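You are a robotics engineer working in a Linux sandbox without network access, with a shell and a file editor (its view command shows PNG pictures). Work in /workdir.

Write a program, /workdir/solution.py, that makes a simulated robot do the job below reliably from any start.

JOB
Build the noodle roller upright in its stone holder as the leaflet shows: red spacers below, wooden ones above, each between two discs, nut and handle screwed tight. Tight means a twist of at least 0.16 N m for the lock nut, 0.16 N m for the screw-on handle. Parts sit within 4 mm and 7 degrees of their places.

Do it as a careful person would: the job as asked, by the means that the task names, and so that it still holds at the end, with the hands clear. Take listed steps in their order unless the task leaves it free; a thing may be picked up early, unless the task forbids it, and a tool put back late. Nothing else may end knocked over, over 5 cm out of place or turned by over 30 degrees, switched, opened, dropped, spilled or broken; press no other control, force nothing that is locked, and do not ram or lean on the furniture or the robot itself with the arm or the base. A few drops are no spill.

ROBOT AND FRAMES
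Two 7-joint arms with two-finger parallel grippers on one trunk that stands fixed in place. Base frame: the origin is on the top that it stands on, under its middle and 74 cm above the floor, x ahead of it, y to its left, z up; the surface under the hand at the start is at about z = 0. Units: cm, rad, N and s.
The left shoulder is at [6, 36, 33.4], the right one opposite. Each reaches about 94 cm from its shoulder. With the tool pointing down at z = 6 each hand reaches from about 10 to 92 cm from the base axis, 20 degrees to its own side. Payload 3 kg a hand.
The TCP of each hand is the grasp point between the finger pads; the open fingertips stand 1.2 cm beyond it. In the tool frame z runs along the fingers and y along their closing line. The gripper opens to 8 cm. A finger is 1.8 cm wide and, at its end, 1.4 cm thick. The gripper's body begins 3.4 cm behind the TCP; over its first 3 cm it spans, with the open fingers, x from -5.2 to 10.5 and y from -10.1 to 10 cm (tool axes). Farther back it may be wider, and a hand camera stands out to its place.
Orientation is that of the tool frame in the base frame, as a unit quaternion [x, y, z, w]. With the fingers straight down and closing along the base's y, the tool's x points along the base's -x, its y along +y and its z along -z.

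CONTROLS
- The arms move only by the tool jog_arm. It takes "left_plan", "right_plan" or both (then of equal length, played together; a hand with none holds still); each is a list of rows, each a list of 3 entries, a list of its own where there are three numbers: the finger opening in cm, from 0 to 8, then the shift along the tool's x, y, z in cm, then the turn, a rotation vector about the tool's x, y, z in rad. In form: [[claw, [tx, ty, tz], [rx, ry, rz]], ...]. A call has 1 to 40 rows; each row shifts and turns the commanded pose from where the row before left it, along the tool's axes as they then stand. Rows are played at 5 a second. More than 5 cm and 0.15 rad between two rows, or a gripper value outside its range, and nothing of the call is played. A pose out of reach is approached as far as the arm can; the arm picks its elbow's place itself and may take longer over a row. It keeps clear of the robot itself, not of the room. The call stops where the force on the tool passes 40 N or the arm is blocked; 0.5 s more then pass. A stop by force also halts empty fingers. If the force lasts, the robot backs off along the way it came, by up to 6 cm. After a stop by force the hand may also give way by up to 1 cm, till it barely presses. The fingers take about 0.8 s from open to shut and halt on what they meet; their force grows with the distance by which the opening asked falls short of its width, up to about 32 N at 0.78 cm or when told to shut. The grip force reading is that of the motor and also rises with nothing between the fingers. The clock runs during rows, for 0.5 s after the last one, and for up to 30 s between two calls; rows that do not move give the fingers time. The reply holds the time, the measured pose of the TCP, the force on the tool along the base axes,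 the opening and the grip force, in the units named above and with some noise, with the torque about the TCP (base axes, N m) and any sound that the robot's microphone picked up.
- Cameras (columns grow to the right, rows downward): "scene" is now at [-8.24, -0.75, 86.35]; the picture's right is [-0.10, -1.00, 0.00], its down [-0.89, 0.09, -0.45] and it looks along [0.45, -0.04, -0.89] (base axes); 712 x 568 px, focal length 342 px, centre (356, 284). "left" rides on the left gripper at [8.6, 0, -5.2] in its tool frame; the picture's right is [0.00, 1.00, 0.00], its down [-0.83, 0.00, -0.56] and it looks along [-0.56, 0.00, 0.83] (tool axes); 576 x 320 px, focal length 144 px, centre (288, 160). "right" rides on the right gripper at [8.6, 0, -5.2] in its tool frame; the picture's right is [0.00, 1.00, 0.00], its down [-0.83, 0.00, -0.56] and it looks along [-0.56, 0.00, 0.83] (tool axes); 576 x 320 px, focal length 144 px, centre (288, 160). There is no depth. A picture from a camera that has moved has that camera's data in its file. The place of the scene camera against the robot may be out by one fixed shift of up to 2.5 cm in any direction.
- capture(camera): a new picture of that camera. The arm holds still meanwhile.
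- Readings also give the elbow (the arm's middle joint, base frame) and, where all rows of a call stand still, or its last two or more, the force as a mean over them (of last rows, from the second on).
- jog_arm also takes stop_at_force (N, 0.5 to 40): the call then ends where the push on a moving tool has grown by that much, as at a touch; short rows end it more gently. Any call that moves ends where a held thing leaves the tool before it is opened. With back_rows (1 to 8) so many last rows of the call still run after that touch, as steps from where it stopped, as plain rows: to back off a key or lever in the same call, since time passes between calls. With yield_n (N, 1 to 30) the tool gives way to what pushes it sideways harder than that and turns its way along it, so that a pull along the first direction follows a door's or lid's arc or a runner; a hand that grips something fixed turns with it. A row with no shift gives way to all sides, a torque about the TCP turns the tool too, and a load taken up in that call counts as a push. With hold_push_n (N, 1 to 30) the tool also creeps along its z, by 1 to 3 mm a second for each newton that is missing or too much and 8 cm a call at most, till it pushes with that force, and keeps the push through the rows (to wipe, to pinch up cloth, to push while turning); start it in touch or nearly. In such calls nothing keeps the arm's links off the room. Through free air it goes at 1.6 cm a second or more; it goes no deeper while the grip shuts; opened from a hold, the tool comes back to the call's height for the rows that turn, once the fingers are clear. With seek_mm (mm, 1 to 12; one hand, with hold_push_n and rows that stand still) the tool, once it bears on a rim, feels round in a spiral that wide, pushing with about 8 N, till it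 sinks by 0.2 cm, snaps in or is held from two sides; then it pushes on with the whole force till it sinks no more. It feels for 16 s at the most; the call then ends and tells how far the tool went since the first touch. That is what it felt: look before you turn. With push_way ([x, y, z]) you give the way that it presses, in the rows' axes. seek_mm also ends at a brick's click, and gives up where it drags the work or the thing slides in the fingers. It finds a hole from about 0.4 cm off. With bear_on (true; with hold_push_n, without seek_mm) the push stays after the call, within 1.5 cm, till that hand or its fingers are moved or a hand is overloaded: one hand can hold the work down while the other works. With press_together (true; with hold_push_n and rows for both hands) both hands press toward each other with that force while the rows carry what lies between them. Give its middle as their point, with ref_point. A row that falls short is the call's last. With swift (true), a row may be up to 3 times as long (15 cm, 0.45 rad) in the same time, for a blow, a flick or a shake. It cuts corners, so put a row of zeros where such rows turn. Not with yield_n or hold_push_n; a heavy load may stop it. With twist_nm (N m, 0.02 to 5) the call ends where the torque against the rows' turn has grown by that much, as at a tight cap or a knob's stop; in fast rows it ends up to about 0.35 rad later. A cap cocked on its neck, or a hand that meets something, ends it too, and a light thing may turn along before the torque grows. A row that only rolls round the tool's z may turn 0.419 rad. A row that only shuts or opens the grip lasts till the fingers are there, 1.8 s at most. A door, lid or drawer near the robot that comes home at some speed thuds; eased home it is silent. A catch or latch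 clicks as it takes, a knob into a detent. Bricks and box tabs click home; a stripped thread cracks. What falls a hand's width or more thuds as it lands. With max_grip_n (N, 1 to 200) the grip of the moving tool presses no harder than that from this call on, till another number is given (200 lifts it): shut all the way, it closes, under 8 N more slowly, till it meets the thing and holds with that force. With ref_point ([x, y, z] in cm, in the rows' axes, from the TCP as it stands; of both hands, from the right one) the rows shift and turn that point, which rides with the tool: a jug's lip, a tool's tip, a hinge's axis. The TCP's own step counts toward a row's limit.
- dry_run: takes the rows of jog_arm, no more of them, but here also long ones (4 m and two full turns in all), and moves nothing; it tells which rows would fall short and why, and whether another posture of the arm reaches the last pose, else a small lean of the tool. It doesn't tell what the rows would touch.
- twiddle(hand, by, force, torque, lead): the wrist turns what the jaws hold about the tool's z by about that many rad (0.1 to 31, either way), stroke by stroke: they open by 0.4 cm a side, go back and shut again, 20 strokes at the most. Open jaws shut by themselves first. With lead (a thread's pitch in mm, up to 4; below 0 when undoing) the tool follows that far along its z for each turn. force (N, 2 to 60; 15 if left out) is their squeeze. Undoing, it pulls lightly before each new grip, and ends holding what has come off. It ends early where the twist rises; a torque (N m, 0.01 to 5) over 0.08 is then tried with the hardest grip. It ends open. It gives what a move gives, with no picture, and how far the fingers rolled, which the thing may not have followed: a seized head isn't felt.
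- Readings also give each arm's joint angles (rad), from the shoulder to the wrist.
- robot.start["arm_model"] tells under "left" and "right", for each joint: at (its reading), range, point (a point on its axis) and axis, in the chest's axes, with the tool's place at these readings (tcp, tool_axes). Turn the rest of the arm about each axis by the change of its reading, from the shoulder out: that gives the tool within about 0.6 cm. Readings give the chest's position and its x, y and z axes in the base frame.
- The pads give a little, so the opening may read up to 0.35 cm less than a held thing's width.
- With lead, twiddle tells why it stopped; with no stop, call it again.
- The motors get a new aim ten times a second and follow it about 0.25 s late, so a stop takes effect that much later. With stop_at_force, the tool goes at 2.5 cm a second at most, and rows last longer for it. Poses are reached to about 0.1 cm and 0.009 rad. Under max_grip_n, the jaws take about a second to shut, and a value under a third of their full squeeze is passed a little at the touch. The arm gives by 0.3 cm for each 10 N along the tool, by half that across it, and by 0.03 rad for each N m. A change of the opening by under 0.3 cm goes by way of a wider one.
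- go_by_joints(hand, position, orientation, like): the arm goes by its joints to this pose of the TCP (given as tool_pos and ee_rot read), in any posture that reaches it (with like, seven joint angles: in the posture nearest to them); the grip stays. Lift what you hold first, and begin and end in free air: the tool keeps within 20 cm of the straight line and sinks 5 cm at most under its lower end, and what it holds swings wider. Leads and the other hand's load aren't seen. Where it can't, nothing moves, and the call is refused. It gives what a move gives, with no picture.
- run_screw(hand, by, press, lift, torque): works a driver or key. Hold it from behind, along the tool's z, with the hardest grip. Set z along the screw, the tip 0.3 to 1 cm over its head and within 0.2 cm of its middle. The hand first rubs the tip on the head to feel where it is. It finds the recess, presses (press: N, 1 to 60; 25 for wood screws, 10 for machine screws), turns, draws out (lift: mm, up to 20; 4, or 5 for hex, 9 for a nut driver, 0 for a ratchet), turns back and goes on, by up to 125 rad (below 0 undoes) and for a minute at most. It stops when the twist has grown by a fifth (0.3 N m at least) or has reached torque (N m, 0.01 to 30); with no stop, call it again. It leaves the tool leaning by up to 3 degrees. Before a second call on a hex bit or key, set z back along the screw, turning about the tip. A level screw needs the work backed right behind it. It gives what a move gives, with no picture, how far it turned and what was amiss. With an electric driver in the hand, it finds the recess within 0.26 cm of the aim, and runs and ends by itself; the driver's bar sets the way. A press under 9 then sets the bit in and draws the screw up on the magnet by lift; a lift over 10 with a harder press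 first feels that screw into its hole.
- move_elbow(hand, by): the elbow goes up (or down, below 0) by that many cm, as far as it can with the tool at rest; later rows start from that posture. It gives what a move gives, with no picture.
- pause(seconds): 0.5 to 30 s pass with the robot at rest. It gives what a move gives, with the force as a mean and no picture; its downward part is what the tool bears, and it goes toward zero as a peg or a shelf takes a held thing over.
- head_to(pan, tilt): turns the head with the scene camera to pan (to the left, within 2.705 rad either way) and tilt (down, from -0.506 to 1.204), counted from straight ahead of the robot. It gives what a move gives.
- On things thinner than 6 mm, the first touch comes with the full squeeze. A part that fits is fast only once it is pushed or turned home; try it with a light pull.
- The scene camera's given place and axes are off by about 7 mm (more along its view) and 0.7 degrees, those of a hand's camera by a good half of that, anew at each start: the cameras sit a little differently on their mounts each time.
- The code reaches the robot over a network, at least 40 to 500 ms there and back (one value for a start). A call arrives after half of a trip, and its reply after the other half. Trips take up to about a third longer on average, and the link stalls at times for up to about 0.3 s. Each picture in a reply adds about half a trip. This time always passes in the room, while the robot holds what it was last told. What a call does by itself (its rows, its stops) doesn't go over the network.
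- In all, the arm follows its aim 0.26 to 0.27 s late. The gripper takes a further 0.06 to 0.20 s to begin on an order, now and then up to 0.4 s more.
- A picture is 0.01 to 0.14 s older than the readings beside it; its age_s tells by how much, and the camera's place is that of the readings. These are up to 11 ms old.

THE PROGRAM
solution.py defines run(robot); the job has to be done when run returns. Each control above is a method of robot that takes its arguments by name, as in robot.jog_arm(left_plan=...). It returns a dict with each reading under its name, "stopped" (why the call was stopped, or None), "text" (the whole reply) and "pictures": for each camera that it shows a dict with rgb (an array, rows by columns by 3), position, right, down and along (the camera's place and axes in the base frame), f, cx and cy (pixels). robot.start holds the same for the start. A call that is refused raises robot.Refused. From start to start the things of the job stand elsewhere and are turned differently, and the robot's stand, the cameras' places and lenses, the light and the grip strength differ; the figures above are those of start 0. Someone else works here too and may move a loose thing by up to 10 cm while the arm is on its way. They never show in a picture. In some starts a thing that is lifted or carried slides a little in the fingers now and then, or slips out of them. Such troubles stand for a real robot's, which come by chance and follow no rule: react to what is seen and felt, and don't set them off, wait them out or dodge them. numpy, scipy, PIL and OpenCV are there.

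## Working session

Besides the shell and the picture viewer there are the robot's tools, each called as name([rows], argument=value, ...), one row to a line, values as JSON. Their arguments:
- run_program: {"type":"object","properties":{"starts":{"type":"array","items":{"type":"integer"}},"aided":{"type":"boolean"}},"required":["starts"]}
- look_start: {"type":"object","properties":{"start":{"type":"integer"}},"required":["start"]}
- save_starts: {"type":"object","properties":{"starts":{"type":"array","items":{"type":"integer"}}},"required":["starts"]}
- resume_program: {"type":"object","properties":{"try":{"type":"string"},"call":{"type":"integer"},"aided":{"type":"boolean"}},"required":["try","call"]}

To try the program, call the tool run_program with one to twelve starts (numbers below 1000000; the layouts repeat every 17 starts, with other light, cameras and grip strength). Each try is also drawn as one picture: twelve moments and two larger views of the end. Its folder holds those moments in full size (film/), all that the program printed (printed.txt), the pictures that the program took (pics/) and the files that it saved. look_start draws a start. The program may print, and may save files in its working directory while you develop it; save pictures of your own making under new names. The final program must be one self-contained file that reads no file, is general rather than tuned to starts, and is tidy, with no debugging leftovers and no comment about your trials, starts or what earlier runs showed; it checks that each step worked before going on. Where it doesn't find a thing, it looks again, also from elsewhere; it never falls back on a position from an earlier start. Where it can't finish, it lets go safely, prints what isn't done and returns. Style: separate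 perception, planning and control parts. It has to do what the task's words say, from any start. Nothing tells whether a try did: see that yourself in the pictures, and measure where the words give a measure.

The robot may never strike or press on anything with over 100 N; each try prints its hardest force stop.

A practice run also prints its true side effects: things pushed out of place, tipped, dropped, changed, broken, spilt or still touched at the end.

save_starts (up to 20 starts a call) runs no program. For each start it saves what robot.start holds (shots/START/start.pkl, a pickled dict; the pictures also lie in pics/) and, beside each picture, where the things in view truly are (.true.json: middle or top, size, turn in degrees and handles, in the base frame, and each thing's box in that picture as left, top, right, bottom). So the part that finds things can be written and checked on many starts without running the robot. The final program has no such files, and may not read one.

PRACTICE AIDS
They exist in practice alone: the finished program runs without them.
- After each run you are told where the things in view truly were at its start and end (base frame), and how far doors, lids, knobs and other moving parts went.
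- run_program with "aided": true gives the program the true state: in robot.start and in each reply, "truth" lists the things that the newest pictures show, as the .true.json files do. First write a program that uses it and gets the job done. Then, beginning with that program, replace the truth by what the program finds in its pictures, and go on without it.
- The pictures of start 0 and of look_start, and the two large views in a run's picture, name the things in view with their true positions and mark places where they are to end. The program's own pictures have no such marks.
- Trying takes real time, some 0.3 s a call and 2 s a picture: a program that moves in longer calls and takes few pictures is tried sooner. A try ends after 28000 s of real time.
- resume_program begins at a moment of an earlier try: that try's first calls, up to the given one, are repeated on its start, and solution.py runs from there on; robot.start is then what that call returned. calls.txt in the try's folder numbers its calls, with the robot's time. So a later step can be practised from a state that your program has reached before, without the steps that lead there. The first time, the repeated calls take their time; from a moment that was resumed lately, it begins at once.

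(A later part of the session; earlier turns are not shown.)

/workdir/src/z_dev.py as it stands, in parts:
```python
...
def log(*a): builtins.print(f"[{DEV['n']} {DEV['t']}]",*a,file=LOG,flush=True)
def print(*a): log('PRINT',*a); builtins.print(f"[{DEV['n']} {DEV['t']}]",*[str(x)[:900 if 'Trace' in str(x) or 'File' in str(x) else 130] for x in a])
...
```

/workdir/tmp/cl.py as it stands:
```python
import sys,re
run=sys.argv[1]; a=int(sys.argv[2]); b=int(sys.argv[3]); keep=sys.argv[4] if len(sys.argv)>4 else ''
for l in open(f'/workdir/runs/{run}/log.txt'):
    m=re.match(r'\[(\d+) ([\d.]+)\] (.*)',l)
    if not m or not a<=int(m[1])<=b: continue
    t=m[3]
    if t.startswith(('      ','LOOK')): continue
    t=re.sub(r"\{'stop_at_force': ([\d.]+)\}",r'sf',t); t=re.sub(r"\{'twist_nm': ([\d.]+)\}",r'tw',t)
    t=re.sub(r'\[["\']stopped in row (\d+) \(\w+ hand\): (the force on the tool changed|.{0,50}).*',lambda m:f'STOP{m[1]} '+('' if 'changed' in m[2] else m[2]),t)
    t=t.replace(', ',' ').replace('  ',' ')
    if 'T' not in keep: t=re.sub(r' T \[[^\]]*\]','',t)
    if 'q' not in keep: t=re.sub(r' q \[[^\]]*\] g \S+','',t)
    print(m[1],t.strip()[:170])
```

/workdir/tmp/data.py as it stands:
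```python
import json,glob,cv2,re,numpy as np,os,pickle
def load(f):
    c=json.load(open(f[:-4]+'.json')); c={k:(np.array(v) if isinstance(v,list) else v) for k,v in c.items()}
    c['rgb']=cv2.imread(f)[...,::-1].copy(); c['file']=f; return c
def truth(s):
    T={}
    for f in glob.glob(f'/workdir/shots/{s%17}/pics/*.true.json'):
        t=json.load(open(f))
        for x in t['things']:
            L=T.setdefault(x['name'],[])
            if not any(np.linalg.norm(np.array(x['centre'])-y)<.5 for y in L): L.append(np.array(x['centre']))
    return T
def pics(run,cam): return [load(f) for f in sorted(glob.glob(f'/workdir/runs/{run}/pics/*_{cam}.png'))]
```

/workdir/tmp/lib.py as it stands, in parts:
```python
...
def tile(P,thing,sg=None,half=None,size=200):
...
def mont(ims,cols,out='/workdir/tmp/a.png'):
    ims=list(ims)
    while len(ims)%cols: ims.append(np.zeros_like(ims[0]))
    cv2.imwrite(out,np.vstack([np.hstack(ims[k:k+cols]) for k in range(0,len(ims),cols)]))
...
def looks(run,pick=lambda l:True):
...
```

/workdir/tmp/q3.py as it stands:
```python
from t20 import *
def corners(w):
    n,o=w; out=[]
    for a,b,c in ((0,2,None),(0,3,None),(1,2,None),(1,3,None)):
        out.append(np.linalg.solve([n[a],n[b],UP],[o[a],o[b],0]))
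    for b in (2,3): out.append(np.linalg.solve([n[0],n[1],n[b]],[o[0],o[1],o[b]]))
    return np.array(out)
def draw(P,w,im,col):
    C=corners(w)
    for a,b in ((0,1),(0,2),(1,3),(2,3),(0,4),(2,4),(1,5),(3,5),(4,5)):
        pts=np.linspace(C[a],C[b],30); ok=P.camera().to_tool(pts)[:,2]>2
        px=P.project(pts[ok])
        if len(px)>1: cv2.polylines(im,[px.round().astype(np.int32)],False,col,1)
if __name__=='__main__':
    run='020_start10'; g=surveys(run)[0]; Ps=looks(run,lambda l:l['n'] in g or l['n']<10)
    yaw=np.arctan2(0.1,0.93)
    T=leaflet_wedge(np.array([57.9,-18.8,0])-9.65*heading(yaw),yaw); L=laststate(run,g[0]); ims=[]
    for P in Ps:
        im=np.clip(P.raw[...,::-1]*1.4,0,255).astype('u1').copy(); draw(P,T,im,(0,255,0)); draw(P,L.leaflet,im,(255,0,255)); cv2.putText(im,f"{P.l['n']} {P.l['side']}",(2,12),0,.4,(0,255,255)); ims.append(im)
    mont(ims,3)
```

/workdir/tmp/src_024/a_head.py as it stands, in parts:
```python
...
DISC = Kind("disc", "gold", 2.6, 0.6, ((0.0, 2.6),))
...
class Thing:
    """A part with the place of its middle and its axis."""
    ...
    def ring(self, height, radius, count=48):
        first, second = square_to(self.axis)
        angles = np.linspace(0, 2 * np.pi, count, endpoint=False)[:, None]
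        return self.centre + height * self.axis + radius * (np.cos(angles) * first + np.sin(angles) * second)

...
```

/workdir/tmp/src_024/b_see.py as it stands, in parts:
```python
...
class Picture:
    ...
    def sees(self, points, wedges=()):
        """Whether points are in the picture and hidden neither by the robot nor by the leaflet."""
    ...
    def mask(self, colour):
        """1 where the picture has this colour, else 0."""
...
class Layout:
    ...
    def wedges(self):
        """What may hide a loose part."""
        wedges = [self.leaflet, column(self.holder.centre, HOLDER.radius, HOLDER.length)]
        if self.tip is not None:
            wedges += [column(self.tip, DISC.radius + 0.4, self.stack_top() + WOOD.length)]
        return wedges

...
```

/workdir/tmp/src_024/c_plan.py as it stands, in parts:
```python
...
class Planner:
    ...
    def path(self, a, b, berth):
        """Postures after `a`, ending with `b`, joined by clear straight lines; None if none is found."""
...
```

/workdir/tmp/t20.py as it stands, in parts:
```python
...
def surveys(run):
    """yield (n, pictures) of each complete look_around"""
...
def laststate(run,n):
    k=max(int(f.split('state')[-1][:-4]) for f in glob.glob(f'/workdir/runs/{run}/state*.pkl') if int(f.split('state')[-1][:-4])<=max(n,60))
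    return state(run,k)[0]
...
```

View /workdir/runs/024_start8/film.png

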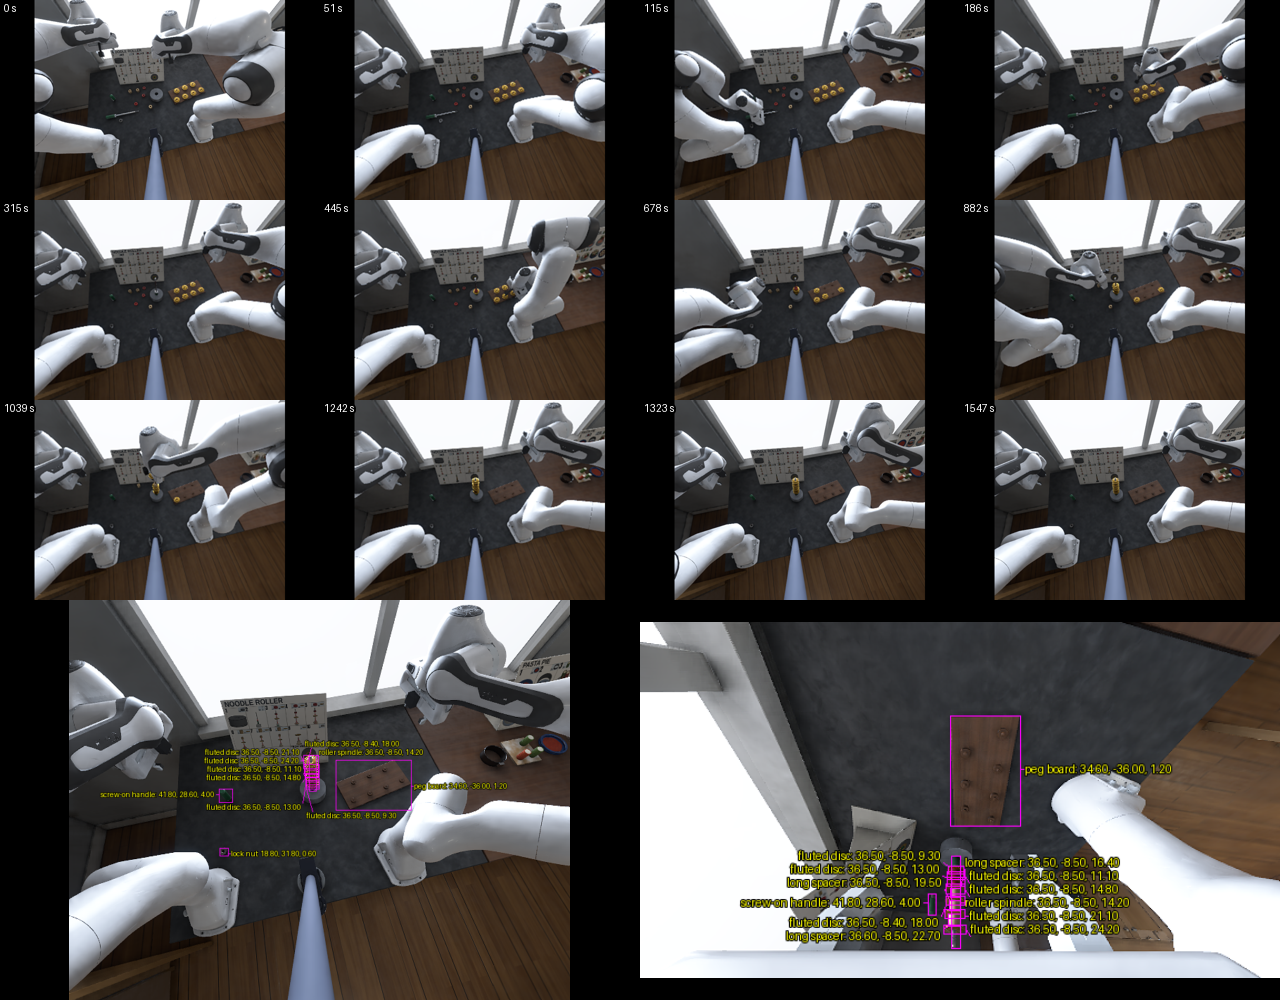

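```bash
cd /workdir; grep -n "lock nut \[" runs/024_start8/log.txt | cut -c1-150 | head -6; echo; python3 tmp/cl.py 024_start8 518 525; echo ======21; python3 tmp/cl.py 024_start21 292 316;  grep "^\[3[34][0-9] .*  disc" runs/024_start21/log.txt | cut -c1-170; python3 tmp/cl.py 024_start21 343 353
```

```text
63:[32 73.2]        lock nut [21.18 24.83  0.55]  true[21.4, 24.4, 0.6] tilt 0 err[-0.22  0.43 -0.05]
81:[32 73.2]        lock nut [21.46 24.34  0.55]  true[21.4, 24.4, 0.6] tilt 0 err[ 0.06 -0.06 -0.05]
159:[76 197.9]        lock nut [18.91 31.71  0.55]  true[18.8, 31.8, 0.6] tilt 0 err[ 0.11 -0.09 -0.05]
177:[76 197.9]        lock nut [18.93 31.72  0.55]  true[18.8, 31.8, 0.6] tilt 0 err[ 0.13 -0.08 -0.05]
615:[410 938.8]        lock nut [18.98 31.75  0.55]  true[18.8, 31.8, 0.6] tilt 0 err[ 0.18 -0.05 -0.05]
808:[555 1232.5]        lock nut [18.93 31.72  0.55]  true[18.8, 31.8, 0.6] tilt 0 err[ 0.13 -0.08 -0.05]

518 r jog 14 sf [36.67 -8.44 32.0] F [0.2 -0.2 1.0] w 6.77
519 ONTOP disc True
520 r go_  [41.97 -19.82 38.75] F [-0.3 0.4 -0.8] w 6.77
521 r go_  [42.0 -46.09 33.0] F [0.3 -1.3 -0.4] w 6.77
521 TRAVEL right 0.1s of 9 cost 0.0 q [ 0.6 -0.76 -0.78 2.58 -0.54 1.22 -1.56]
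521 STEP screwing the lock nut tight
523 l jog 1 [41.98 36.03 33.0] F [-1.0 -0.3 0.7] w 4.79
523 TRAVEL left 0.1s of 8 cost None q [ 0.02 -0.59 -0.02 2.64 -0.02 1.09 -1.91]
523 TRAVEL left 0.1s of 9 cost 0.0 q [ 0.02 -0.59 -0.02 2.64 -0.02 1.09 -1.91]
523 PRINT Setback in screwing the lock nut tight: no lock nut is within reach
524 l jog 3 [41.98 36.03 33.0] F [0.4 0.0 -0.2] w 4.79
525 r jog 3 [42.0 -46.01 33.01] F [0.2 -0.4 0.3] w 6.77
525 TRAVEL left 0.1s of 9 cost 0.0 q [ 0.02 -0.59 -0.02 2.64 -0.02 1.09 -1.91]
525 TRAVEL right 0.1s of 9 cost 0.0 q [ 0.6 -0.76 -0.77 2.58 -0.54 1.22 -1.56]
======21
292 l go_  [41.95 36.06 33.0] F [-0.3 1.1 0.6] w 4.78
292 TRAVEL left 0.4s of 9 cost 0.0 q [ 0.04 -0.59 -0.04 2.64 -0.02 1.09 -1.9 ]
292 STEP part 7 of the stack (disc)
294 r jog 1 [42.0 -45.99 33.0] F [0.4 0.0 -0.4] w 6.8
295 r go_  [40.48 -42.35 8.74] F [0.0 0.2 0.3] w 6.8
296 DRY every row is in reach
296 TRAVEL right 0.6s of 994 cost 0.0 q [ 0.32 0.03 -0.48 2.88 0.08 0.23 -0.76]
297 NEAR disc [ 40.4 -41.42  1.28] [0.26 0.15 0.95] moved [0.09 1.06 0. ] true[40.5 -42.3 2.2] tilt 0 err[-0.1  0.88 -0.92]
298 r jog 2 [40.54 -41.32 8.75] F [0.2 0.1 0.9] w 6.8
299 r jog 17 sf [40.56 -41.27 2.24] F [1.0 -0.1 1.0] w 6.8 STOP17
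300 r jog 2 [40.56 -41.28 2.25] F [0.2 -0.1 -0.2] w 5.03
301 r jog 5 [40.5 -41.36 9.26] F [0.6 0.3 -0.1] w 5.03
302 r go_  [40.52 -42.25 10.21] F [0.6 -0.2 -0.5] w 5.03
303 DRY every row is in reach
303 TRAVEL right 0.7s of 252 cost 0.39 q [ 1.22 -0.92 -1.72 2.66 -0.97 0.94 -1.71]
304 r jog 18 sf [40.53 -42.24 2.89] F [0.5 0.5 -0.6] w 5.03
305 r jog 2 [40.5 -42.26 2.96] F [0.5 -0.4 -0.6] w 5.03
306 r jog 3 [40.5 -42.26 2.96] F [0.0 0.3 0.2] w 6.8
307 r jog 4 [40.4 -42.27 9.82] F [-0.4 0.4 0.4] w 6.8
308 r go_  [42.03 -45.96 32.96] F [0.0 0.0 0.4] w 6.8
308 TRAVEL right 0.1s of 9 cost 0.0 q [ 0.72 -0.85 -0.86 2.56 -0.64 1.28 -1.48]
310 r jog 1 [42.04 -45.96 32.95] F [0.8 0.2 0.0] w 6.8
311 r go_  [40.5 -42.21 9.81] F [0.1 0.2 -0.6] w 6.8
312 DRY every row is in reach
312 TRAVEL right 0.6s of 1311 cost 0.8 q [ 1.32 -0.79 -1.68 2.68 -1.12 0.97 -2.54]
313 NEAR disc [ 41.5 -43.45  2.2 ] moved [ 1.03 -1.25 0. ] true[41.4 -43.6 1.9] tilt 19 err[0.1 0.15 0.3 ]
313 PRINT Setback in part 7 of the stack (disc): the disc or a part beside it is no longer where it was
314 l jog 3 [41.99 36.01 33.01] F [1.1 0.1 -0.6] w 4.78
315 r jog 3 [40.53 -42.18 9.79] F [0.1 0.6 -1.1] w 6.8
315 TRAVEL left 0.1s of 9 cost 0.0 q [ 0.04 -0.59 -0.04 2.64 -0.02 1.09 -1.9 ]
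316 r go_  [42.04 -46.0 33.02] F [-1.5 0.8 0.0] w 6.8
316 TRAVEL right 0.1s of 9 cost 0.0 q [ 0.59 -0.76 -0.77 2.58 -0.53 1.21 -1.57]
[342 663.5]        disc [ 28.25 -33.31   2.2 ]  true[28.3, -33.3, 2.2] tilt 0 err[-0.05 -0.01  0.  ]
[342 663.5]        disc [ 25.2 -25.7   2.2]  true[25.3, -25.7, 2.2] tilt 0 err[-0.1 -0.   0. ]
[342 663.5]        disc [ 34.21 -26.54   2.2 ]  true[34.2, -26.6, 2.2] tilt 0 err[0.01 0.06 0.  ]
[342 663.5]        disc [ 41.47 -43.82   1.28] [ 0.14 -0.15  0.98] true[41.4, -43.6, 1.9] tilt 19 err[ 0.07 -0.22 -0.62]
344 r jog 1 [42.06 -45.97 32.99] F [0.0 -0.6 -0.6] w 6.8
345 r go_  [41.59 -43.86 8.73] F [0.2 0.5 -1.2] w 6.8
346 DRY every row is in reach
346 TRAVEL right 0.6s of 980 cost 0.0 q [ 1.28 -0.76 -1.76 2.71 -1.31 0.77 -1.69]
347 NEAR disc [ 41.05 -43.22  1.28] [ 0.14 -0.15 0.98] moved [-0.42 0.59 0. ] true[41.4 -43.6 1.9] tilt 19 err[-0.35 0.38 -0.62]
348 r jog 2 [41.25 -43.3 8.74] F [0.7 0.0 1.1] w 6.8
349 r jog 17 sf [41.19 -43.26 2.21] F [-0.4 -0.5 0.5] w 6.8 STOP17
350 r jog 2 [41.15 -43.22 2.21] F [0.0 0.1 0.0] w 6.09 STOP1 the force on the tool passed its limit at 40 N (th
350 PRINT Setback in part 7 of the stack (disc): the fingers do not hold the disc by its width
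351 l jog 3 [41.99 36.0 33.03] F [-0.5 0.3 0.8] w 4.78
352 r jog 3 [41.15 -43.24 2.2] F [-0.3 -0.1 0.5] w 5.09
353 r jog 14 sf [41.2 -43.32 7.67] F [0.3 0.9 -0.6] w 5.09
353 TRAVEL left 0.1s of 9 cost 0.0 q [ 0.07 -0.59 -0.06 2.64 -0.04 1.09 -1.89]
```

```bash
cd /workdir; python3 tmp/cl.py 024_start21 424 432; for r in "490 498" "545 553" "608 616" "645 665"; do echo --; python3 tmp/cl.py 024_start21 $r | grep -v "DRY\|go_" | cut -c1-140; done;  grep "^\[[456][0-9][0-9] .*  disc" runs/024_start21/log.txt | cut -c1-170
```

```text
424 l jog 1 [41.98 36.0 32.98] F [0.7 0.7 -0.5] w 4.78
425 l go_  [46.47 13.34 14.96] F [0.4 0.0 0.2] w 4.78
426 l go_  [39.73 4.24 8.46] F [0.5 -0.2 -0.2] w 4.78
427 DRY every row is in reach
427 TRAVEL left 0.9s of 561 cost 0.0 q [-0.44 0.61 1.09 2.44 -0.99 0.65 -0.92]
428 NEAR wooden spacer [39.78 4.31 1.25] moved [0.07 0.03 0. ] true[39.8 4.3 1.3] tilt 0 err[-0.02 0.01 -0.05]
429 l jog 2 [39.8 4.25 8.44] F [0.0 0.4 -0.5] w 4.78
430 l jog 17 sf [39.79 4.36 1.4] F [0.0 -0.1 0.1] w 4.78
431 l jog 2 [39.8 4.36 1.4] F [-0.5 -0.1 -0.1] w 0.0
431 PRINT Setback in part 8 of the stack (wooden spacer): the fingers do not hold the wooden spacer by its width
432 l jog 3 [39.8 4.36 1.39] F [-0.1 -1.4 -0.7] w 4.84
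--
490 TRAVEL left 0.8s of 9 cost 0.0 q [ 0.02 -0.59 -0.02 2.64 -0.01 1.09 -1.91]
490 STEP part 9 of the stack (disc)
492 r jog 1 [42.06 -45.98 33.0] F [-0.3 0.5 -0.1] w 6.83
494 TRAVEL right 0.4s of 578 cost 0.37 q [ 1.5 -0.37 -1.98 2.72 -0.94 0.43 -1.69]
495 NEAR disc [ 41.88 -46.11  0.56] [ 0.11 -0.2  0.97] moved [-0.08 0.27 0. ] true[42.1 -46.4 1.3] tilt 0 err[-0.22 0.29 -0.74]
496 r jog 2 [41.93 -46.22 8.02] F [0.2 -0.3 0.1] w 6.83
497 r jog 17 sf [41.94 -46.13 2.2] F [-0.3 0.0 0.2] w 6.84 STOP15 the force on the tool passed its limit at 40 N (th
497 PRINT Setback in part 9 of the stack (disc): the fingers did not get round the disc
498 l jog 3 [42.02 35.98 32.98] F [0.2 -0.8 -0.1] w 4.79
--
546 TRAVEL right 0.6s of 911 cost 0.8 q [ 1.26 -1.22 -1.66 2.65 -1.34 1.31 -2.19]
547 NEAR disc [ 40.21 -42.16  2.2 ] moved [-0.26 0.04 0. ] true[40.4 -42.4 2.4] tilt 30 err[-0.19 0.24 -0.2 ]
548 r jog 2 [40.22 -42.21 9.82] F [0.8 -0.3 -0.3] w 6.79
549 r jog 17 sf [40.25 -42.15 2.9] F [0.3 0.7 0.5] w 6.79
550 r jog 2 [40.23 -42.25 2.68] F [-0.3 -0.7 0.6] w 6.79
551 r jog 2 [40.18 -42.15 2.85] F [0.5 0.5 -0.5] w 6.79
552 r jog 2 [40.27 -42.18 3.3] F [0.1 -1.7 12.7] w 1.62
552 PRINT Setback in part 9 of the stack (disc): the fingers do not hold the disc by its width
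553 l jog 3 [42.0 36.0 33.0] F [0.5 0.2 -0.4] w 4.79
--
609 r jog 1 [42.05 -45.96 33.03] F [0.3 0.1 -0.7] w 6.76
611 TRAVEL right 0.6s of 912 cost 0.0 q [ 0.33 -0.02 -0.51 2.88 -0.03 0.27 -1.72]
612 NEAR disc [ 40.56 -41.6  2.2 ] moved [0.09 0.61 0. ] true[40.6 -42.4 2.4] tilt 29 err[-0.04 0.8 -0.2 ]
613 r jog 2 [40.59 -41.53 9.72] F [0.7 -0.3 0.0] w 6.76
614 r jog 17 sf [40.53 -41.59 2.65] F [0.1 0.4 0.0] w 6.76
615 r jog 2 [40.52 -41.59 2.64] F [-0.5 -0.3 0.1] w 2.14
615 PRINT Setback in part 9 of the stack (disc): the fingers do not hold the disc by its width
616 l jog 3 [42.0 36.0 32.97] F [0.3 0.1 -0.8] w 4.79
--
645 SURVEY True 9.2s pics 2+8 missing {} holder [36.46 -8.51 2.5 ] [-45.7  69.82 15.79 26.21 26.5 ]
647 r jog 1 [42.06 -45.96 33.05] F [-1.1 0.1 0.5] w 6.86
649 TRAVEL right 0.5s of 684 cost 0.0 q [ 0.3  0.01 -0.56 2.89 0.03 0.25 -1.59]
650 NEAR disc [ 39.26 -45.21  1.34] moved [-0.1 -0.05 0. ] true[39.4 -45.1 1.3] tilt 0 err[-0.14 -0.11 0.04]
651 r jog 2 [39.29 -45.22 8.88] F [-0.3 0.1 0.0] w 6.86
652 r jog 17 sf [39.37 -45.21 2.24] F [0.7 0.3 0.5] w 6.86 STOP17
653 r jog 2 [39.36 -45.21 2.24] F [0.0 -0.8 -0.1] w 4.93
654 r jog 5 [39.32 -45.35 9.15] F [-0.3 -0.2 -0.7] w 4.93
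656 TRAVEL right 0.8s of 300 cost 0.24 q [ 0.35 -0.04 -0.55 2.88 -0.08 0.3 -1.68]
657 r jog 18 sf [40.47 -42.14 3.56] F [-0.1 0.6 -0.7] w 4.93 STOP17
658 r jog 2 [40.48 -42.14 3.66] F [0.5 -0.9 -0.3] w 4.93
659 r jog 3 [40.48 -42.15 3.66] F [-0.4 0.1 -0.3] w 6.81
660 r jog 4 [40.49 -42.31 10.62] F [0.0 -0.1 0.3] w 6.81
661 TRAVEL right 0.1s of 9 cost 0.0 q [ 0.11 -0.58 -0.36 2.6 -0.21 1.09 -1.84]
663 r jog 1 [42.01 -46.01 32.98] F [0.0 -0.7 0.3] w 6.81
665 TRAVEL right 0.6s of 925 cost 0.0 q [ 0.23 -0.02 -0.41 2.88 -0.01 0.27 -1.74]
[465 889.1]        disc [ 28.25 -33.31   2.2 ]  true[28.3, -33.3, 2.2] tilt 0 err[-0.05 -0.01  0.  ]
[465 889.1]        disc [ 25.21 -25.69   2.2 ]  true[25.3, -25.7, 2.2] tilt 0 err[-0.09  0.01  0.  ]
[465 889.1]        disc [ 41.96 -46.38   0.56] [ 0.11 -0.2   0.97] true[42.1, -46.4, 1.3] tilt 0 err[-0.14  0.02 -0.74]
[526 1007.3]        disc [ 28.22 -33.3    2.2 ]  true[28.3, -33.3, 2.2] tilt 0 err[-0.08 -0.    0.  ]
[526 1007.3]        disc [ 25.19 -25.7    2.2 ]  true[25.3, -25.7, 2.2] tilt 0 err[-0.11  0.    0.  ]
[526 1007.3]        disc [ 42.12 -46.48   1.19]  true[42.1, -46.4, 1.3] tilt 0 err[ 0.02 -0.08 -0.11]
[589 1120.5]        disc [ 28.31 -33.24   2.2 ]  true[28.4, -33.3, 2.2] tilt 0 err[-0.09  0.06  0.  ]
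[589 1120.5]        disc [ 25.23 -25.68   2.2 ]  true[25.3, -25.7, 2.2] tilt 0 err[-0.07  0.02  0.  ]
[589 1120.5]        disc [ 40.49 -42.74   1.88] [-0.   -0.43  0.9 ] true[40.5, -42.6, 2.4] tilt 29 err[-0.01 -0.14 -0.52]
[645 1227.1]        disc [ 28.53 -33.31   2.2 ]  true[28.6, -33.3, 2.2] tilt 0 err[-0.07 -0.01  0.  ]
[645 1227.1]        disc [ 25.39 -25.77   2.2 ]  true[25.5, -25.8, 2.2] tilt 0 err[-0.11  0.03  0.  ]
[645 1227.1]        disc [ 39.36 -45.16   1.34]  true[39.4, -45.1, 1.3] tilt 0 err[-0.04 -0.06  0.04]
```

```bash
cd /workdir/tmp; cat lib.py t20.py q6.py | head -90; grep -h "SURVEY" ../runs/024_start21/log.txt | cut -c1-60 | head; python3 - <<'EOF'
import pickle
for l in pickle.load(open('/workdir/runs/024_start8/looks.pkl','rb')):
    if 28<l['n']<70: print(l['n'],[(x['name'][:6],x['centre']) for x in l['truth'] if x['name'] in('lock nut','roller spindle')])
EOF
```

```text
import sys,os,time; sys.path.insert(0,'/workdir/tmp')
from data import *
for f in ('a_head','b_see','c_plan'): exec(compile(open(f'/workdir/src/{f}.py').read(),f,'exec'))
np.set_printoptions(suppress=True,linewidth=200,precision=2)
CAM=Pose(np.array([8.6,0,-5.2]),np.array([[0,1,0],[-.83,0,-.56],[-.56,0,.83]]).T)
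CAM.R=Rotation.from_matrix(CAM.R).as_matrix()
def tool_of(c):
    R=np.array([c['right'],c['down'],c['along']]).T@CAM.R.T
    return Pose(c['position']-R@CAM.p,R)
def mk(c,mount,opening=8):
    T=tool_of(c); b=hand_balls(opening)
    P=Picture(c,mount,(T.to_base(b[:,:3]),b[:,3])); P.file=c['file']; P.tool=T; P.raw=c['rgb']; return P
KN={'fluted disc':DISC,'short spacer':RED,'long spacer':WOOD,'lock nut':NUT,'screw-on handle':HANDLE,'stone holder':HOLDER}
ZC={DISC:2.2,RED:.625,WOOD:1.25,NUT:.55,HANDLE:4,HOLDER:2.5}
def things(s):
    return [Thing(KN[k],np.array([c[0],c[1],ZC[KN[k]]])) for k,L in truth(s).items() if k in KN for c in L]
def tile(P,thing,sg=None,half=None,size=200):
    px,n,rim=outline(P,thing); c=P.project(thing.centre)
    sh=0 if sg is None else sg.pixel-c
    half=half or max(np.abs(px-c).max()*1.4,10); k=size/2/half
    M=np.array([[k,0,size/2-k*c[0]],[0,k,size/2-k*c[1]]])
    im=cv2.warpAffine(np.ascontiguousarray(P.raw[...,::-1]),M,(size,size),flags=cv2.INTER_CUBIC)
    im=np.clip(im*1.3,0,255).astype('u1')
    for p in px+sh: cv2.circle(im,tuple((M@np.r_[p,1]).round().astype(int).tolist()),1,(255,0,255),-1) if 0 else im.__setitem__(tuple(np.clip((M@np.r_[p,1]).round().astype(int),0,size-1)[::-1]),(255,0,255))
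    cv2.putText(im,os.path.basename(P.file)[:-4]+('' if sg is None else f' {sg.support:.2f}'),(2,12),0,.4,(0,255,255))
    return im
def mont(ims,cols,out='/workdir/tmp/a.png'):
    ims=list(ims)
    while len(ims)%cols: ims.append(np.zeros_like(ims[0]))
    cv2.imwrite(out,np.vstack([np.hstack(ims[k:k+cols]) for k in range(0,len(ims),cols)]))
KINDS={k.name:k for k in (DISC,RED,WOOD,NUT,HANDLE,SPINDLE,HOLDER)}
def looks(run,pick=lambda l:True):
    L=pickle.load(open(f'/workdir/runs/{run}/looks.pkl','rb')); last={l['side']:l['mount'] for l in L}
    fs=sorted(f for f in glob.glob(f'/workdir/runs/{run}/pics/*.png') if not os.path.basename(f).startswith('000') and 'scene' not in os.path.basename(f)); out=[]
    fs.sort(key=lambda f:int(os.path.basename(f).split('_')[0]))
    for l,f in zip(L,fs):
        l['pose']=Pose(*l['pose']); l['held']=l['held'] and Thing(KINDS[l['held'][0]],*l['held'][1:])
        if not pick(l): continue
        assert l['side'] in f,(f,l['side'])
        c=load(f); P=Picture(c,last[l['side']],l['balls']); P.file=f; P.raw=c['rgb']; P.l=l; P.run=run; out.append(P)
    return out
def true(P,name): return [x for x in P.l['truth'] if x['name']==name]
from rp import *
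import re
def surveys(run):
    """yield (n, pictures) of each complete look_around"""
    ns=[]; out=[]
    for l in open(f'/workdir/runs/{run}/log.txt'):
        m=re.match(r'\[(\d+) .*?\] (LOOK|SURVEY \S+ \S+ pics (\d+)\+(\d+))',l)
        if not m: continue
        if m[2]=='LOOK': ns.append(int(m[1]))
        elif int(m[4]): 
            g=ns[-int(m[3])-int(m[4]):]
            if not out or out[-1]!=g: out.append(g)
    return out
def laststate(run,n):
    k=max(int(f.split('state')[-1][:-4]) for f in glob.glob(f'/workdir/runs/{run}/state*.pkl') if int(f.split('state')[-1][:-4])<=max(n,60))
    return state(run,k)[0]
if __name__=='__main__':
  for run in sys.argv[1:]:
    for g in surveys(run)[:5]:
        Ps=looks(run,lambda l:l['n'] in g); L=laststate(run,g[0]); W=L.wedges()
        T={tuple(x['centre']):x for P in Ps for x in true(P,'fluted disc') if x['centre'][2]<6}
        t=time.time(); D=find_coloured(DISC,Ps,W,len(T),[L.holder]); t1=time.time()-t; t=time.time(); out=[]
        for d in D:
            d=locate(d,Ps,level(.3),W) or d; f=find_askew(d,Ps,W); x=min(T.values(),key=lambda x:np.linalg.norm(x['centre']-d.centre))
            out.append(np.r_[f.centre-x['centre'],np.degrees(np.arccos(f.axis[2])),x['tilt']])
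            if x['tilt']>3 or x['centre'][2]<2: print('   tilted',d.centre,f.centre,f.axis,x)
        if out: o=np.array(out); o=o[o[:,4]<3]; print(run,g[0],len(T),len(D),round(t1,1),round(time.time()-t,1),'max err',len(o) and np.abs(o).max(0))
from q3 import *
def scene(s):
    st=start(s); K={d:Kinematics(st,d) for d in SIDES}
    B=[K[d].balls(np.array([st[d+'_joint angles']]),hand_balls(8.)) for d in SIDES]
    balls=(np.vstack([b[0][0] for b in B]),np.concatenate([b[1] for b in B]))
    P=Picture(st['pictures']['scene'],np.zeros(6),balls); P.raw=st['pictures']['scene']['rgb']; return P
def cen(w):
    if w is None: return None
    C=corners(w); return np.r_[C[:4,:2].mean(0),np.degrees(np.arctan2(-w[0][0][1],-w[0][0][0]))]
if __name__=='__main__':
  ims=[]
  for run in ['018_start0','017_start7']+[f'020_start{s}' for s in (1,2,3,4,5,6,8,9,10,11,13,14)]:
    s=int(run.split('start')[1]); g=surveys(run)[0]; S=scene(s)
    first=looks(run,lambda l:l['n']<g[0]); Ps=looks(run,lambda l:l['n'] in g)
    for P in first: P.mount=np.zeros(6)
    t=time.time(); w0=find_leaflet(S,[S]); t0=time.time()-t; t=time.time(); w1=find_leaflet(S,first[:2]); t1=time.time()-t; t=time.time(); w2=find_leaflet(S,Ps); t2=time.time()-t
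    print(run,cen(w0),cen(w1),cen(w2),np.round([t0,t1,t2],1),flush=True)
    pickle.dump(w2,open(f'leaf{s}.pkl','wb'))

    for P in (Ps[0],Ps[-1]):
        im=np.clip(P.raw[...,::-1]*1.4,0,255).astype('u1').copy(); w2 and draw(P,w2,im,(255,0,255)); cv2.putText(im,f"{run} {P.l['n']}",(102,12),0,.4,(0,255,255)); ims.append(im[:,100:476])
[8 11.1] SURVEY True 4.0s pics 2+0 missing {} holder [36.54 
[31 60.3] SURVEY True 11.5s pics 2+8 missing {} holder [36.5
[31 60.3] SURVEY True 11.5s pics 2+8 missing {} holder [36.4
[51 114.5] SURVEY True 3.3s pics 2+0 missing {} holder [36.5
[77 168.2] SURVEY True 11.5s pics 2+8 missing {} holder [36.
[77 168.2] SURVEY True 11.1s pics 2+8 missing {} holder [36.
[319 618.6] SURVEY True 2.9s pics 2+0 missing {} holder [36.
[342 663.5] SURVEY True 9.8s pics 2+8 missing {} holder [36.
[358 692.7] SURVEY True 2.8s pics 2+0 missing {} holder [36.
[385 743.9] SURVEY True 9.1s pics 2+8 missing {'disc': 1} ho
30 [('roller', [26.3, 22.4, 1.0]), ('lock n', [21.4, 24.4, 0.6])]
32 [('roller', [26.3, 22.4, 1.0]), ('lock n', [21.4, 24.4, 0.6])]
33 [('roller', [26.3, 22.4, 1.0]), ('lock n', [21.4, 24.4, 0.6])]
38 [('roller', [26.3, 22.4, 1.0]), ('lock n', [21.4, 24.4, 0.6])]
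51 [('roller', [26.9, 21.0, 1.1]), ('lock n', [18.8, 31.8, 0.6])]
52 [('roller', [26.9, 21.0, 1.1]), ('lock n', [18.8, 31.8, 0.6])]
55 [('roller', [26.9, 21.0, 1.1]), ('lock n', [18.8, 31.8, 0.6])]
58 [('roller', [26.9, 21.0, 1.1]), ('lock n', [18.8, 31.8, 0.6])]
60 [('roller', [26.9, 21.0, 1.1]), ('lock n', [18.8, 31.8, 0.6])]
62 [('roller', [26.9, 21.0, 1.1]), ('lock n', [18.8, 31.8, 0.6])]
66 [('roller', [26.9, 21.0, 1.1]), ('lock n', [18.8, 31.8, 0.6])]
68 [('roller', [26.9, 21.0, 1.1]), ('lock n', [18.8, 31.8, 0.6])]
```

```bash
cd /workdir; python3 tmp/cl.py 024_start6 640 775 T | grep -v "DRY\|TRAVEL" | grep "tw\|sf\|PRINT\|TIP\|HELD\|jog [67] " | cut -c1-130 | head -60
```

```text
641 l jog 11 tw [36.48 -8.58 26.29] F [0.4 0.0 1.8] T [0.07 -0.05 -0.19] w 2.76 STOP2 the torque grew by the amount asked; the com
642 l jog 7 [36.48 -8.57 26.29] F [0.4 0.4 0.9] T [-0.01 0.01 0.06] w 2.77
643 l jog 7 [36.58 -8.59 26.3] F [-1.0 -0.1 0.4] T [-0.02 0.01 0.17] w 2.81
644 l jog 7 [36.54 -8.59 26.3] F [0.4 0.2 -0.7] T [0.02 -0.01 0.17] w 2.81
645 l jog 7 [36.54 -8.58 26.3] F [-0.4 0.4 -1.1] T [0.0 0.02 0.25] w 2.8
646 l jog 7 [36.54 -8.59 26.3] F [0.8 -0.4 1.2] T [-0.01 0.06 0.19] w 2.81
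647 l jog 7 [36.5 -8.57 26.29] F [0.2 0.1 -0.6] T [0.02 0.0 0.18] w 2.85
648 l jog 7 [36.51 -8.57 26.29] F [0.6 -0.4 0.1] T [-0.01 0.0 0.17] w 2.85
649 l jog 7 [36.5 -8.53 26.29] F [-0.1 -0.7 0.6] T [0.01 0.0 0.08] w 2.85
650 l jog 7 [36.5 -8.52 26.28] F [0.4 -0.8 0.4] T [0.02 0.0 0.02] w 2.82
651 l jog 7 [36.48 -8.61 26.28] F [0.5 0.7 0.2] T [0.0 -0.02 0.07] w 2.83
652 l jog 7 [36.5 -8.53 26.28] F [0.0 -0.7 0.0] T [-0.01 0.02 0.1] w 2.83
653 l jog 7 [36.5 -8.53 26.28] F [-0.3 -0.1 0.6] T [-0.04 0.01 0.25] w 2.78
657 l jog 11 tw [36.5 -8.57 26.29] F [0.0 0.8 0.3] T [-0.06 -0.01 -0.07] w 2.8 STOP2 the torque grew by the amount asked; the comm
658 l jog 7 [36.5 -8.57 26.29] F [0.9 0.2 -0.3] T [0.03 0.01 0.21] w 2.8
659 l jog 7 [36.5 -8.56 26.29] F [-0.2 0.6 -0.2] T [-0.02 0.04 0.24] w 2.81
660 l jog 7 [36.5 -8.56 26.29] F [-0.8 -0.4 -0.2] T [-0.03 0.0 0.18] w 2.82
661 l jog 7 [36.51 -8.57 26.29] F [-0.3 0.5 0.6] T [-0.01 0.05 0.19] w 2.84
662 l jog 7 [36.51 -8.56 26.29] F [-0.1 0.2 0.3] T [0.01 0.01 0.17] w 2.84
663 l jog 7 [36.5 -8.65 26.3] F [0.6 2.2 -0.3] T [0.04 0.0 0.1] w 2.84
664 l jog 7 [36.51 -8.6 26.29] F [-1.1 0.5 -0.1] T [-0.02 0.04 0.02] w 2.82
665 l jog 7 [36.51 -8.61 26.29] F [-0.2 0.5 3.0] T [0.0 0.01 0.05] w 2.8
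666 l jog 7 [36.5 -8.6 26.29] F [-0.2 0.0 -0.2] T [0.0 -0.02 0.16] w 2.8
667 l jog 7 [36.51 -8.6 26.28] F [-0.1 -0.7 0.6] T [0.0 0.0 0.21] w 2.8
668 l jog 7 [36.52 -8.6 26.29] F [-0.3 -0.3 0.0] T [-0.01 0.0 0.15] w 2.78
669 l jog 7 [36.48 -8.58 26.28] F [-0.3 -0.3 0.1] T [0.03 -0.01 0.13] w 2.77
674 l jog 11 tw [36.52 -8.54 26.16] F [-0.5 -0.4 1.4] T [0.05 -0.02 -0.17] w 2.8 STOP2 the torque grew by the amount asked; the co
675 l jog 7 [36.52 -8.52 26.16] F [-0.7 -0.3 0.1] T [-0.03 0.01 0.09] w 2.78
676 l jog 7 [36.53 -8.5 26.16] F [-1.0 -0.4 0.5] T [-0.05 0.03 0.13] w 2.8
677 l jog 7 [36.53 -8.51 26.16] F [0.6 0.5 0.1] T [0.01 0.01 0.17] w 2.8
678 l jog 7 [36.53 -8.51 26.16] F [-0.1 -0.3 -0.1] T [-0.01 -0.05 0.21] w 2.8
679 l jog 7 [36.53 -8.5 26.16] F [-0.2 0.6 0.1] T [0.02 0.01 0.25] w 2.84
680 l jog 7 [36.52 -8.49 26.17] F [0.6 0.1 -2.8] T [-0.02 0.01 0.21] w 2.85
681 l jog 7 [36.53 -8.51 26.17] F [0.2 -0.7 -0.2] T [-0.04 0.0 0.15] w 2.84
682 l jog 7 [36.53 -8.53 26.16] F [-1.3 0.6 2.7] T [0.01 0.0 0.15] w 2.84
683 l jog 7 [36.54 -8.53 26.15] F [-0.3 -0.2 -0.9] T [-0.03 0.01 0.11] w 2.83
684 l jog 7 [36.55 -8.52 26.15] F [-0.1 -0.4 0.2] T [-0.01 0.02 0.02] w 2.82
685 l jog 7 [36.54 -8.52 26.15] F [-0.5 0.1 0.8] T [0.02 0.05 0.07] w 2.8
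686 l jog 7 [36.54 -8.52 26.15] F [-0.3 -0.4 0.4] T [0.0 0.02 0.14] w 2.79
690 l jog 11 tw [36.46 -8.52 26.13] F [-0.4 -0.1 0.7] T [0.02 -0.05 -0.19] w 2.79 STOP2 the torque grew by the amount asked; the c
691 l jog 7 [36.53 -8.49 26.13] F [-0.8 -0.4 0.2] T [0.0 0.03 0.08] w 2.8
692 l jog 7 [36.51 -8.5 26.13] F [0.4 -0.3 -0.1] T [0.01 -0.01 0.19] w 2.8
693 l jog 7 [36.48 -8.49 26.13] F [0.1 -0.1 0.6] T [-0.01 -0.01 0.25] w 2.8
694 l jog 7 [36.49 -8.49 26.13] F [0.0 -0.2 0.7] T [-0.02 -0.03 0.29] w 2.79
695 l jog 7 [36.49 -8.48 26.13] F [-0.3 -0.2 0.7] T [-0.01 0.0 0.24] w 2.79
696 l jog 7 [36.48 -8.47 26.13] F [0.2 -0.5 0.2] T [-0.01 -0.02 0.21] w 2.8
697 l jog 7 [36.48 -8.47 26.13] F [0.1 0.2 0.3] T [-0.01 0.0 0.15] w 2.83
698 l jog 7 [36.48 -8.47 26.13] F [-0.1 0.4 -0.5] T [-0.02 0.03 0.17] w 2.84
699 l jog 7 [36.48 -8.46 26.13] F [0.1 0.0 -0.1] T [-0.03 0.0 0.15] w 2.84
700 l jog 7 [36.48 -8.51 26.13] F [0.1 0.3 0.6] T [0.0 0.02 0.08] w 2.83
701 l jog 7 [36.41 -8.47 26.12] F [0.5 0.2 -0.6] T [0.02 -0.02 0.07] w 2.82
702 l jog 7 [36.45 -8.55 26.11] F [1.3 0.6 -0.1] T [-0.02 0.01 0.09] w 2.81
706 l jog 11 tw [36.43 -8.54 26.17] F [0.0 0.3 2.6] T [0.06 -0.1 -0.16] w 2.78 STOP2 the torque grew by the amount asked; the comm
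707 l jog 7 [36.42 -8.53 26.17] F [0.0 0.8 1.1] T [0.03 0.0 0.03] w 2.79
708 l jog 7 [36.51 -8.52 26.19] F [-0.2 0.7 -0.4] T [0.01 0.01 0.14] w 2.79
709 l jog 7 [36.5 -8.53 26.19] F [0.4 -0.9 0.6] T [-0.02 -0.01 0.15] w 2.82
710 l jog 7 [36.5 -8.53 26.19] F [-0.3 0.7 -0.3] T [-0.03 0.03 0.22] w 2.82
711 l jog 7 [36.42 -8.52 26.19] F [0.4 0.1 -0.4] T [-0.01 -0.01 0.24] w 2.8
712 l jog 7 [36.44 -8.54 26.17] F [0.4 0.2 3.4] T [0.06 -0.02 0.22] w 2.81
713 l jog 7 [36.43 -8.51 26.17] F [0.8 0.6 -0.3] T [0.01 0.03 0.2] w 2.83
```

```bash
cd /workdir; python3 - <<'EOF'
import re,glob,numpy as np
np.set_printoptions(precision=2,suppress=True,linewidth=200)
noise=[]
for f in sorted(glob.glob('runs/02[34]_start*/log.txt')):
    seqs=[];cur=None;g=0
    for l in open(f):
        if 'twist_nm' in l:
            cur=[] ; seqs.append(cur); g=float(re.search(r' g (\S+)',l)[1]); continue
        m=re.search(r'l jog 7  \[.*? T \[(.*?)\]',l)
        if m and cur is not None: cur.append(float(m[1].split(',')[2]))
        else: cur=None
        m=re.search(r'jog 3  \[4[12].*? T \[(.*?)\]',l)
        if m: noise.append(float(m[1].split(',')[2]))
    seqs=[s for s in seqs if s]
    print(f[5:16],g,len(seqs),' | '.join(' '.join(f'{int(round(x*100))}' for x in s) for s in seqs[-3:]))
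print(np.mean(noise),np.std(noise),len(noise))
EOF
```

```text
023_start0/ 31.9 2 20 21 25 33 | 17 21 28 28 27 21 53
023_start11 34.7 2 19 16 17 20 24 24 27 33 | 19 24 19 28 28 26 25 24 18 32 33
023_start12 30.1 3 21 16 30 25 28 18 17 26 10 9 19 29 | 15 14 6 17 32 32 | 18 25 22 17 23 27 21 15 16 30 42
023_start13 0 0 
023_start15 34.0 2 26 21 20 27 26 22 21 30 35 | 24 26 27 24 38
023_start16 43.1 2 21 24 26 30 31 | 19 22 23 26 26 23 28 25 37
023_start2/ 0 0 
023_start3/ 22.7 1 7 12 11 15 10 17 28 23 18 25 29 19
023_start4/ 41.7 2 23 33 32 | 18 21 26 32
023_start5/ 33.2 2 19 27 21 20 24 32 26 | 17 18 24 22 23 24 46
023_start7/ 45.0 1 15 15 19 17 22 21 29 26 25 26 26 32
023_start9/ 0 0 
024_start1/ 21.8 2 23 24 27 32 | 26 27 30
024_start10 37.1 2 19 25 25 28 40 | 20 20 21 23 30 25 40
024_start13 27.3 3 17 23 22 28 26 24 19 30 16 24 18 5 | 19 24 26 31 | 18 26 27 28 34
024_start14 41.1 2 21 24 25 30 23 31 49 | 24 25 29 44
024_start2/ 44.1 2 20 17 25 31 29 | 15 17 18 31 27
024_start21 29.6 2 7 16 15 6 13 17 22 21 28 23 24 30 | 17 23 22 25 23 25 28 29
024_start22 25.2 3 20 22 22 22 29 25 27 25 22 12 9 7 | 38 19 | 14 24 21 23 24 29 30
024_start3/ 23.3 2 12 17 16 15 19 24 25 23 29 24 28 25 | 17 16 25 30 24 27 32
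024_start6/ 22.9 11 5 14 22 24 23 20 19 7 9 4 7 18 | 22 14 11 6 9 10 26 23 25 21 19 16 | 23 23 21 20 24 26 27 26 32
024_start7/ 45.6 2 20 27 29 22 20 26 28 52 | 17 26 26 25 26 31
024_start8/ 0 0 
024_start9/ 31.5 2 19 19 21 25 31 29 | 16 15 22 28 15 17 24 33
0.0013333333333333335 0.024101636643366956 150
```

```bash
cd /workdir/tmp; cat > s1.py <<'EOF'
from q10 import *
# dataset of loose discs in surveys
D=[]
for run in sorted(os.path.basename(d) for d in glob.glob('/workdir/runs/02[34]_start*')):
    for n,g in enumerate(surveys(run)):
        if n==0: continue
        LL=[l for l in pickle.load(open(f'/workdir/runs/{run}/looks.pkl','rb')) if l['n'] in g]
        T={tuple(np.round(x['centre'],0)):x for l in LL for x in l['truth'] if x['name']=='fluted disc' and x['centre'][2]<6}
        odd=[x for x in T.values() if abs(x['centre'][2]-2.2)>.05 or x['tilt']>2]
        if T: D.append((run,g,list(T.values())))
        if odd: print(run,g[0],len(T),[(x['centre'],x['tilt']) for x in odd])
pickle.dump(D,open('discs.pkl','wb')); print(len(D))
EOF
python3 s1.py
```

```text
023_start0 158 6 [([31.6, -32.0, 1.9], 17)]
023_start0 237 5 [([31.6, -32.0, 1.9], 17)]
023_start13 366 4 [([38.9, -40.9, 1.8], 16)]
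023_start13 427 4 [([21.1, 0.1, 0.3], 0), ([38.9, -40.9, 1.8], 16)]
023_start13 481 7 [([20.8, 0.1, 0.3], 0), ([44.8, -38.8, 2.7], 115), ([38.9, -40.9, 1.8], 16), ([45.7, -40.5, 2.2], 123), ([44.0, -37.1, 3.3], 115)]
023_start15 143 7 [([37.0, 5.5, 0.3], 180)]
023_start15 270 5 [([37.0, 5.5, 0.3], 180)]
023_start15 500 2 [([37.0, 5.5, 0.3], 180)]
023_start15 539 2 [([37.0, 5.5, 0.3], 180)]
023_start16 490 2 [([39.2, -11.8, 0.3], 0)]
023_start16 530 2 [([39.2, -11.6, 0.3], 0)]
023_start2 705 1 [([31.6, -36.6, 1.6], 12)]
023_start2 755 1 [([31.6, -36.0, 1.6], 10)]
023_start2 836 1 [([-9.0, 133.6, -73.7], 180)]
023_start2 874 1 [([-9.0, 133.6, -73.7], 180)]
023_start3 415 3 [([25.7, -44.7, 2.4], 29)]
023_start7 238 5 [([21.2, 9.0, 0.3], 0)]
024_start10 403 3 [([31.2, -37.4, 1.8], 17)]
024_start10 616 1 [([44.3, -49.1, 0.9], 18)]
024_start10 655 1 [([44.3, -49.1, 0.9], 18)]
024_start10 695 1 [([44.4, -49.1, 0.9], 18)]
024_start13 351 4 [([33.8, -44.7, 1.9], 18)]
024_start13 422 3 [([33.8, -44.7, 1.9], 18)]
024_start2 486 2 [([36.3, -46.0, 1.6], 11)]
024_start2 527 2 [([36.3, -46.9, 1.3], 0)]
024_start21 323 4 [([41.4, -43.6, 1.9], 19)]
024_start21 443 3 [([42.1, -46.4, 1.3], 0)]
024_start21 507 3 [([42.1, -46.4, 1.3], 0)]
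024_start21 562 3 [([40.5, -42.6, 2.4], 29)]
024_start21 625 3 [([39.4, -45.1, 1.3], 0)]
024_start3 409 4 [([25.0, -20.1, 2.4], 29)]
024_start3 507 3 [([25.0, -20.1, 2.4], 29), ([45.1, -46.2, 0.3], 180)]
024_start6 93 7 [([42.7, -39.2, 2.2], 25)]
024_start9 158 6 [([29.0, -44.5, 1.6], 10)]
024_start9 346 3 [([29.0, -44.5, 1.6], 10)]
024_start9 446 2 [([29.0, -44.5, 1.6], 10)]
024_start9 516 2 [([35.2, -31.1, 1.3], 0), ([29.0, -44.5, 1.6], 10)]
024_start9 653 1 [([37.0, -45.4, 2.4], 19)]
87
```

```bash
cd /workdir/tmp; cat > s2.py <<'EOF'
from q10 import *
D=pickle.load(open('discs.pkl','rb'))
def odd(x): return abs(x['centre'][2]-2.2)>.05 or x['tilt']>2
def cases(only=None):
    seen=set()
    for run,g,T in D:
        if run=='023_start13' and g[0]>450: continue
        T=[x for x in T if x['centre'][2]>0]
        if not T or (only and not only(run,g,T)): continue
        Ps=looks(run,lambda l:l['n'] in g); L=laststate(run,g[0])
        yield run,g,T,Ps,L
if __name__=='__main__':
    ims=[]
    for run,g,T,Ps,L in cases(lambda r,g,T:(r,g[0]) in[('024_start21',323),('024_start21',443),('024_start10',616),('024_start21',55)]):
        x=[x for x in T if odd(x)] or [min(T,key=lambda x:np.linalg.norm(np.array(x['centre'])-(40.5,-42.3,2.2)))]; x=x[0]; d=Thing(DISC,np.array(x['centre']))
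        ps=sorted([P for P in Ps if P.sees(d.ring(0,2.6,8),L.wedges()).all()],key=lambda P:np.linalg.norm(P.stated.p-d.centre))
        print(run,g[0],x['centre'],[round(np.linalg.norm(P.stated.p-d.centre)) for P in ps])
        row=[];row2=[]
        for P in (ps+ps)[:6]:
            row.append(tile(P,d,size=150)); raw=P.raw; P.raw=np.repeat((P.mask('gold')*190).astype('u1')[...,None],3,2); row2.append(tile(P,d,size=150)); P.raw=raw
        ims+=row+row2
    mont(ims,6)
EOF
python3 s2.py
```

```text
024_start10 616 [44.3, -49.1, 0.9] [30, 36, 38, 71]
024_start21 55 [40.5, -42.3, 2.2] [17, 24, 26, 35, 38, 66]
024_start21 323 [41.4, -43.6, 1.9] [28, 33, 38]
024_start21 443 [42.1, -46.4, 1.3] [28, 33, 38, 40, 71]
```

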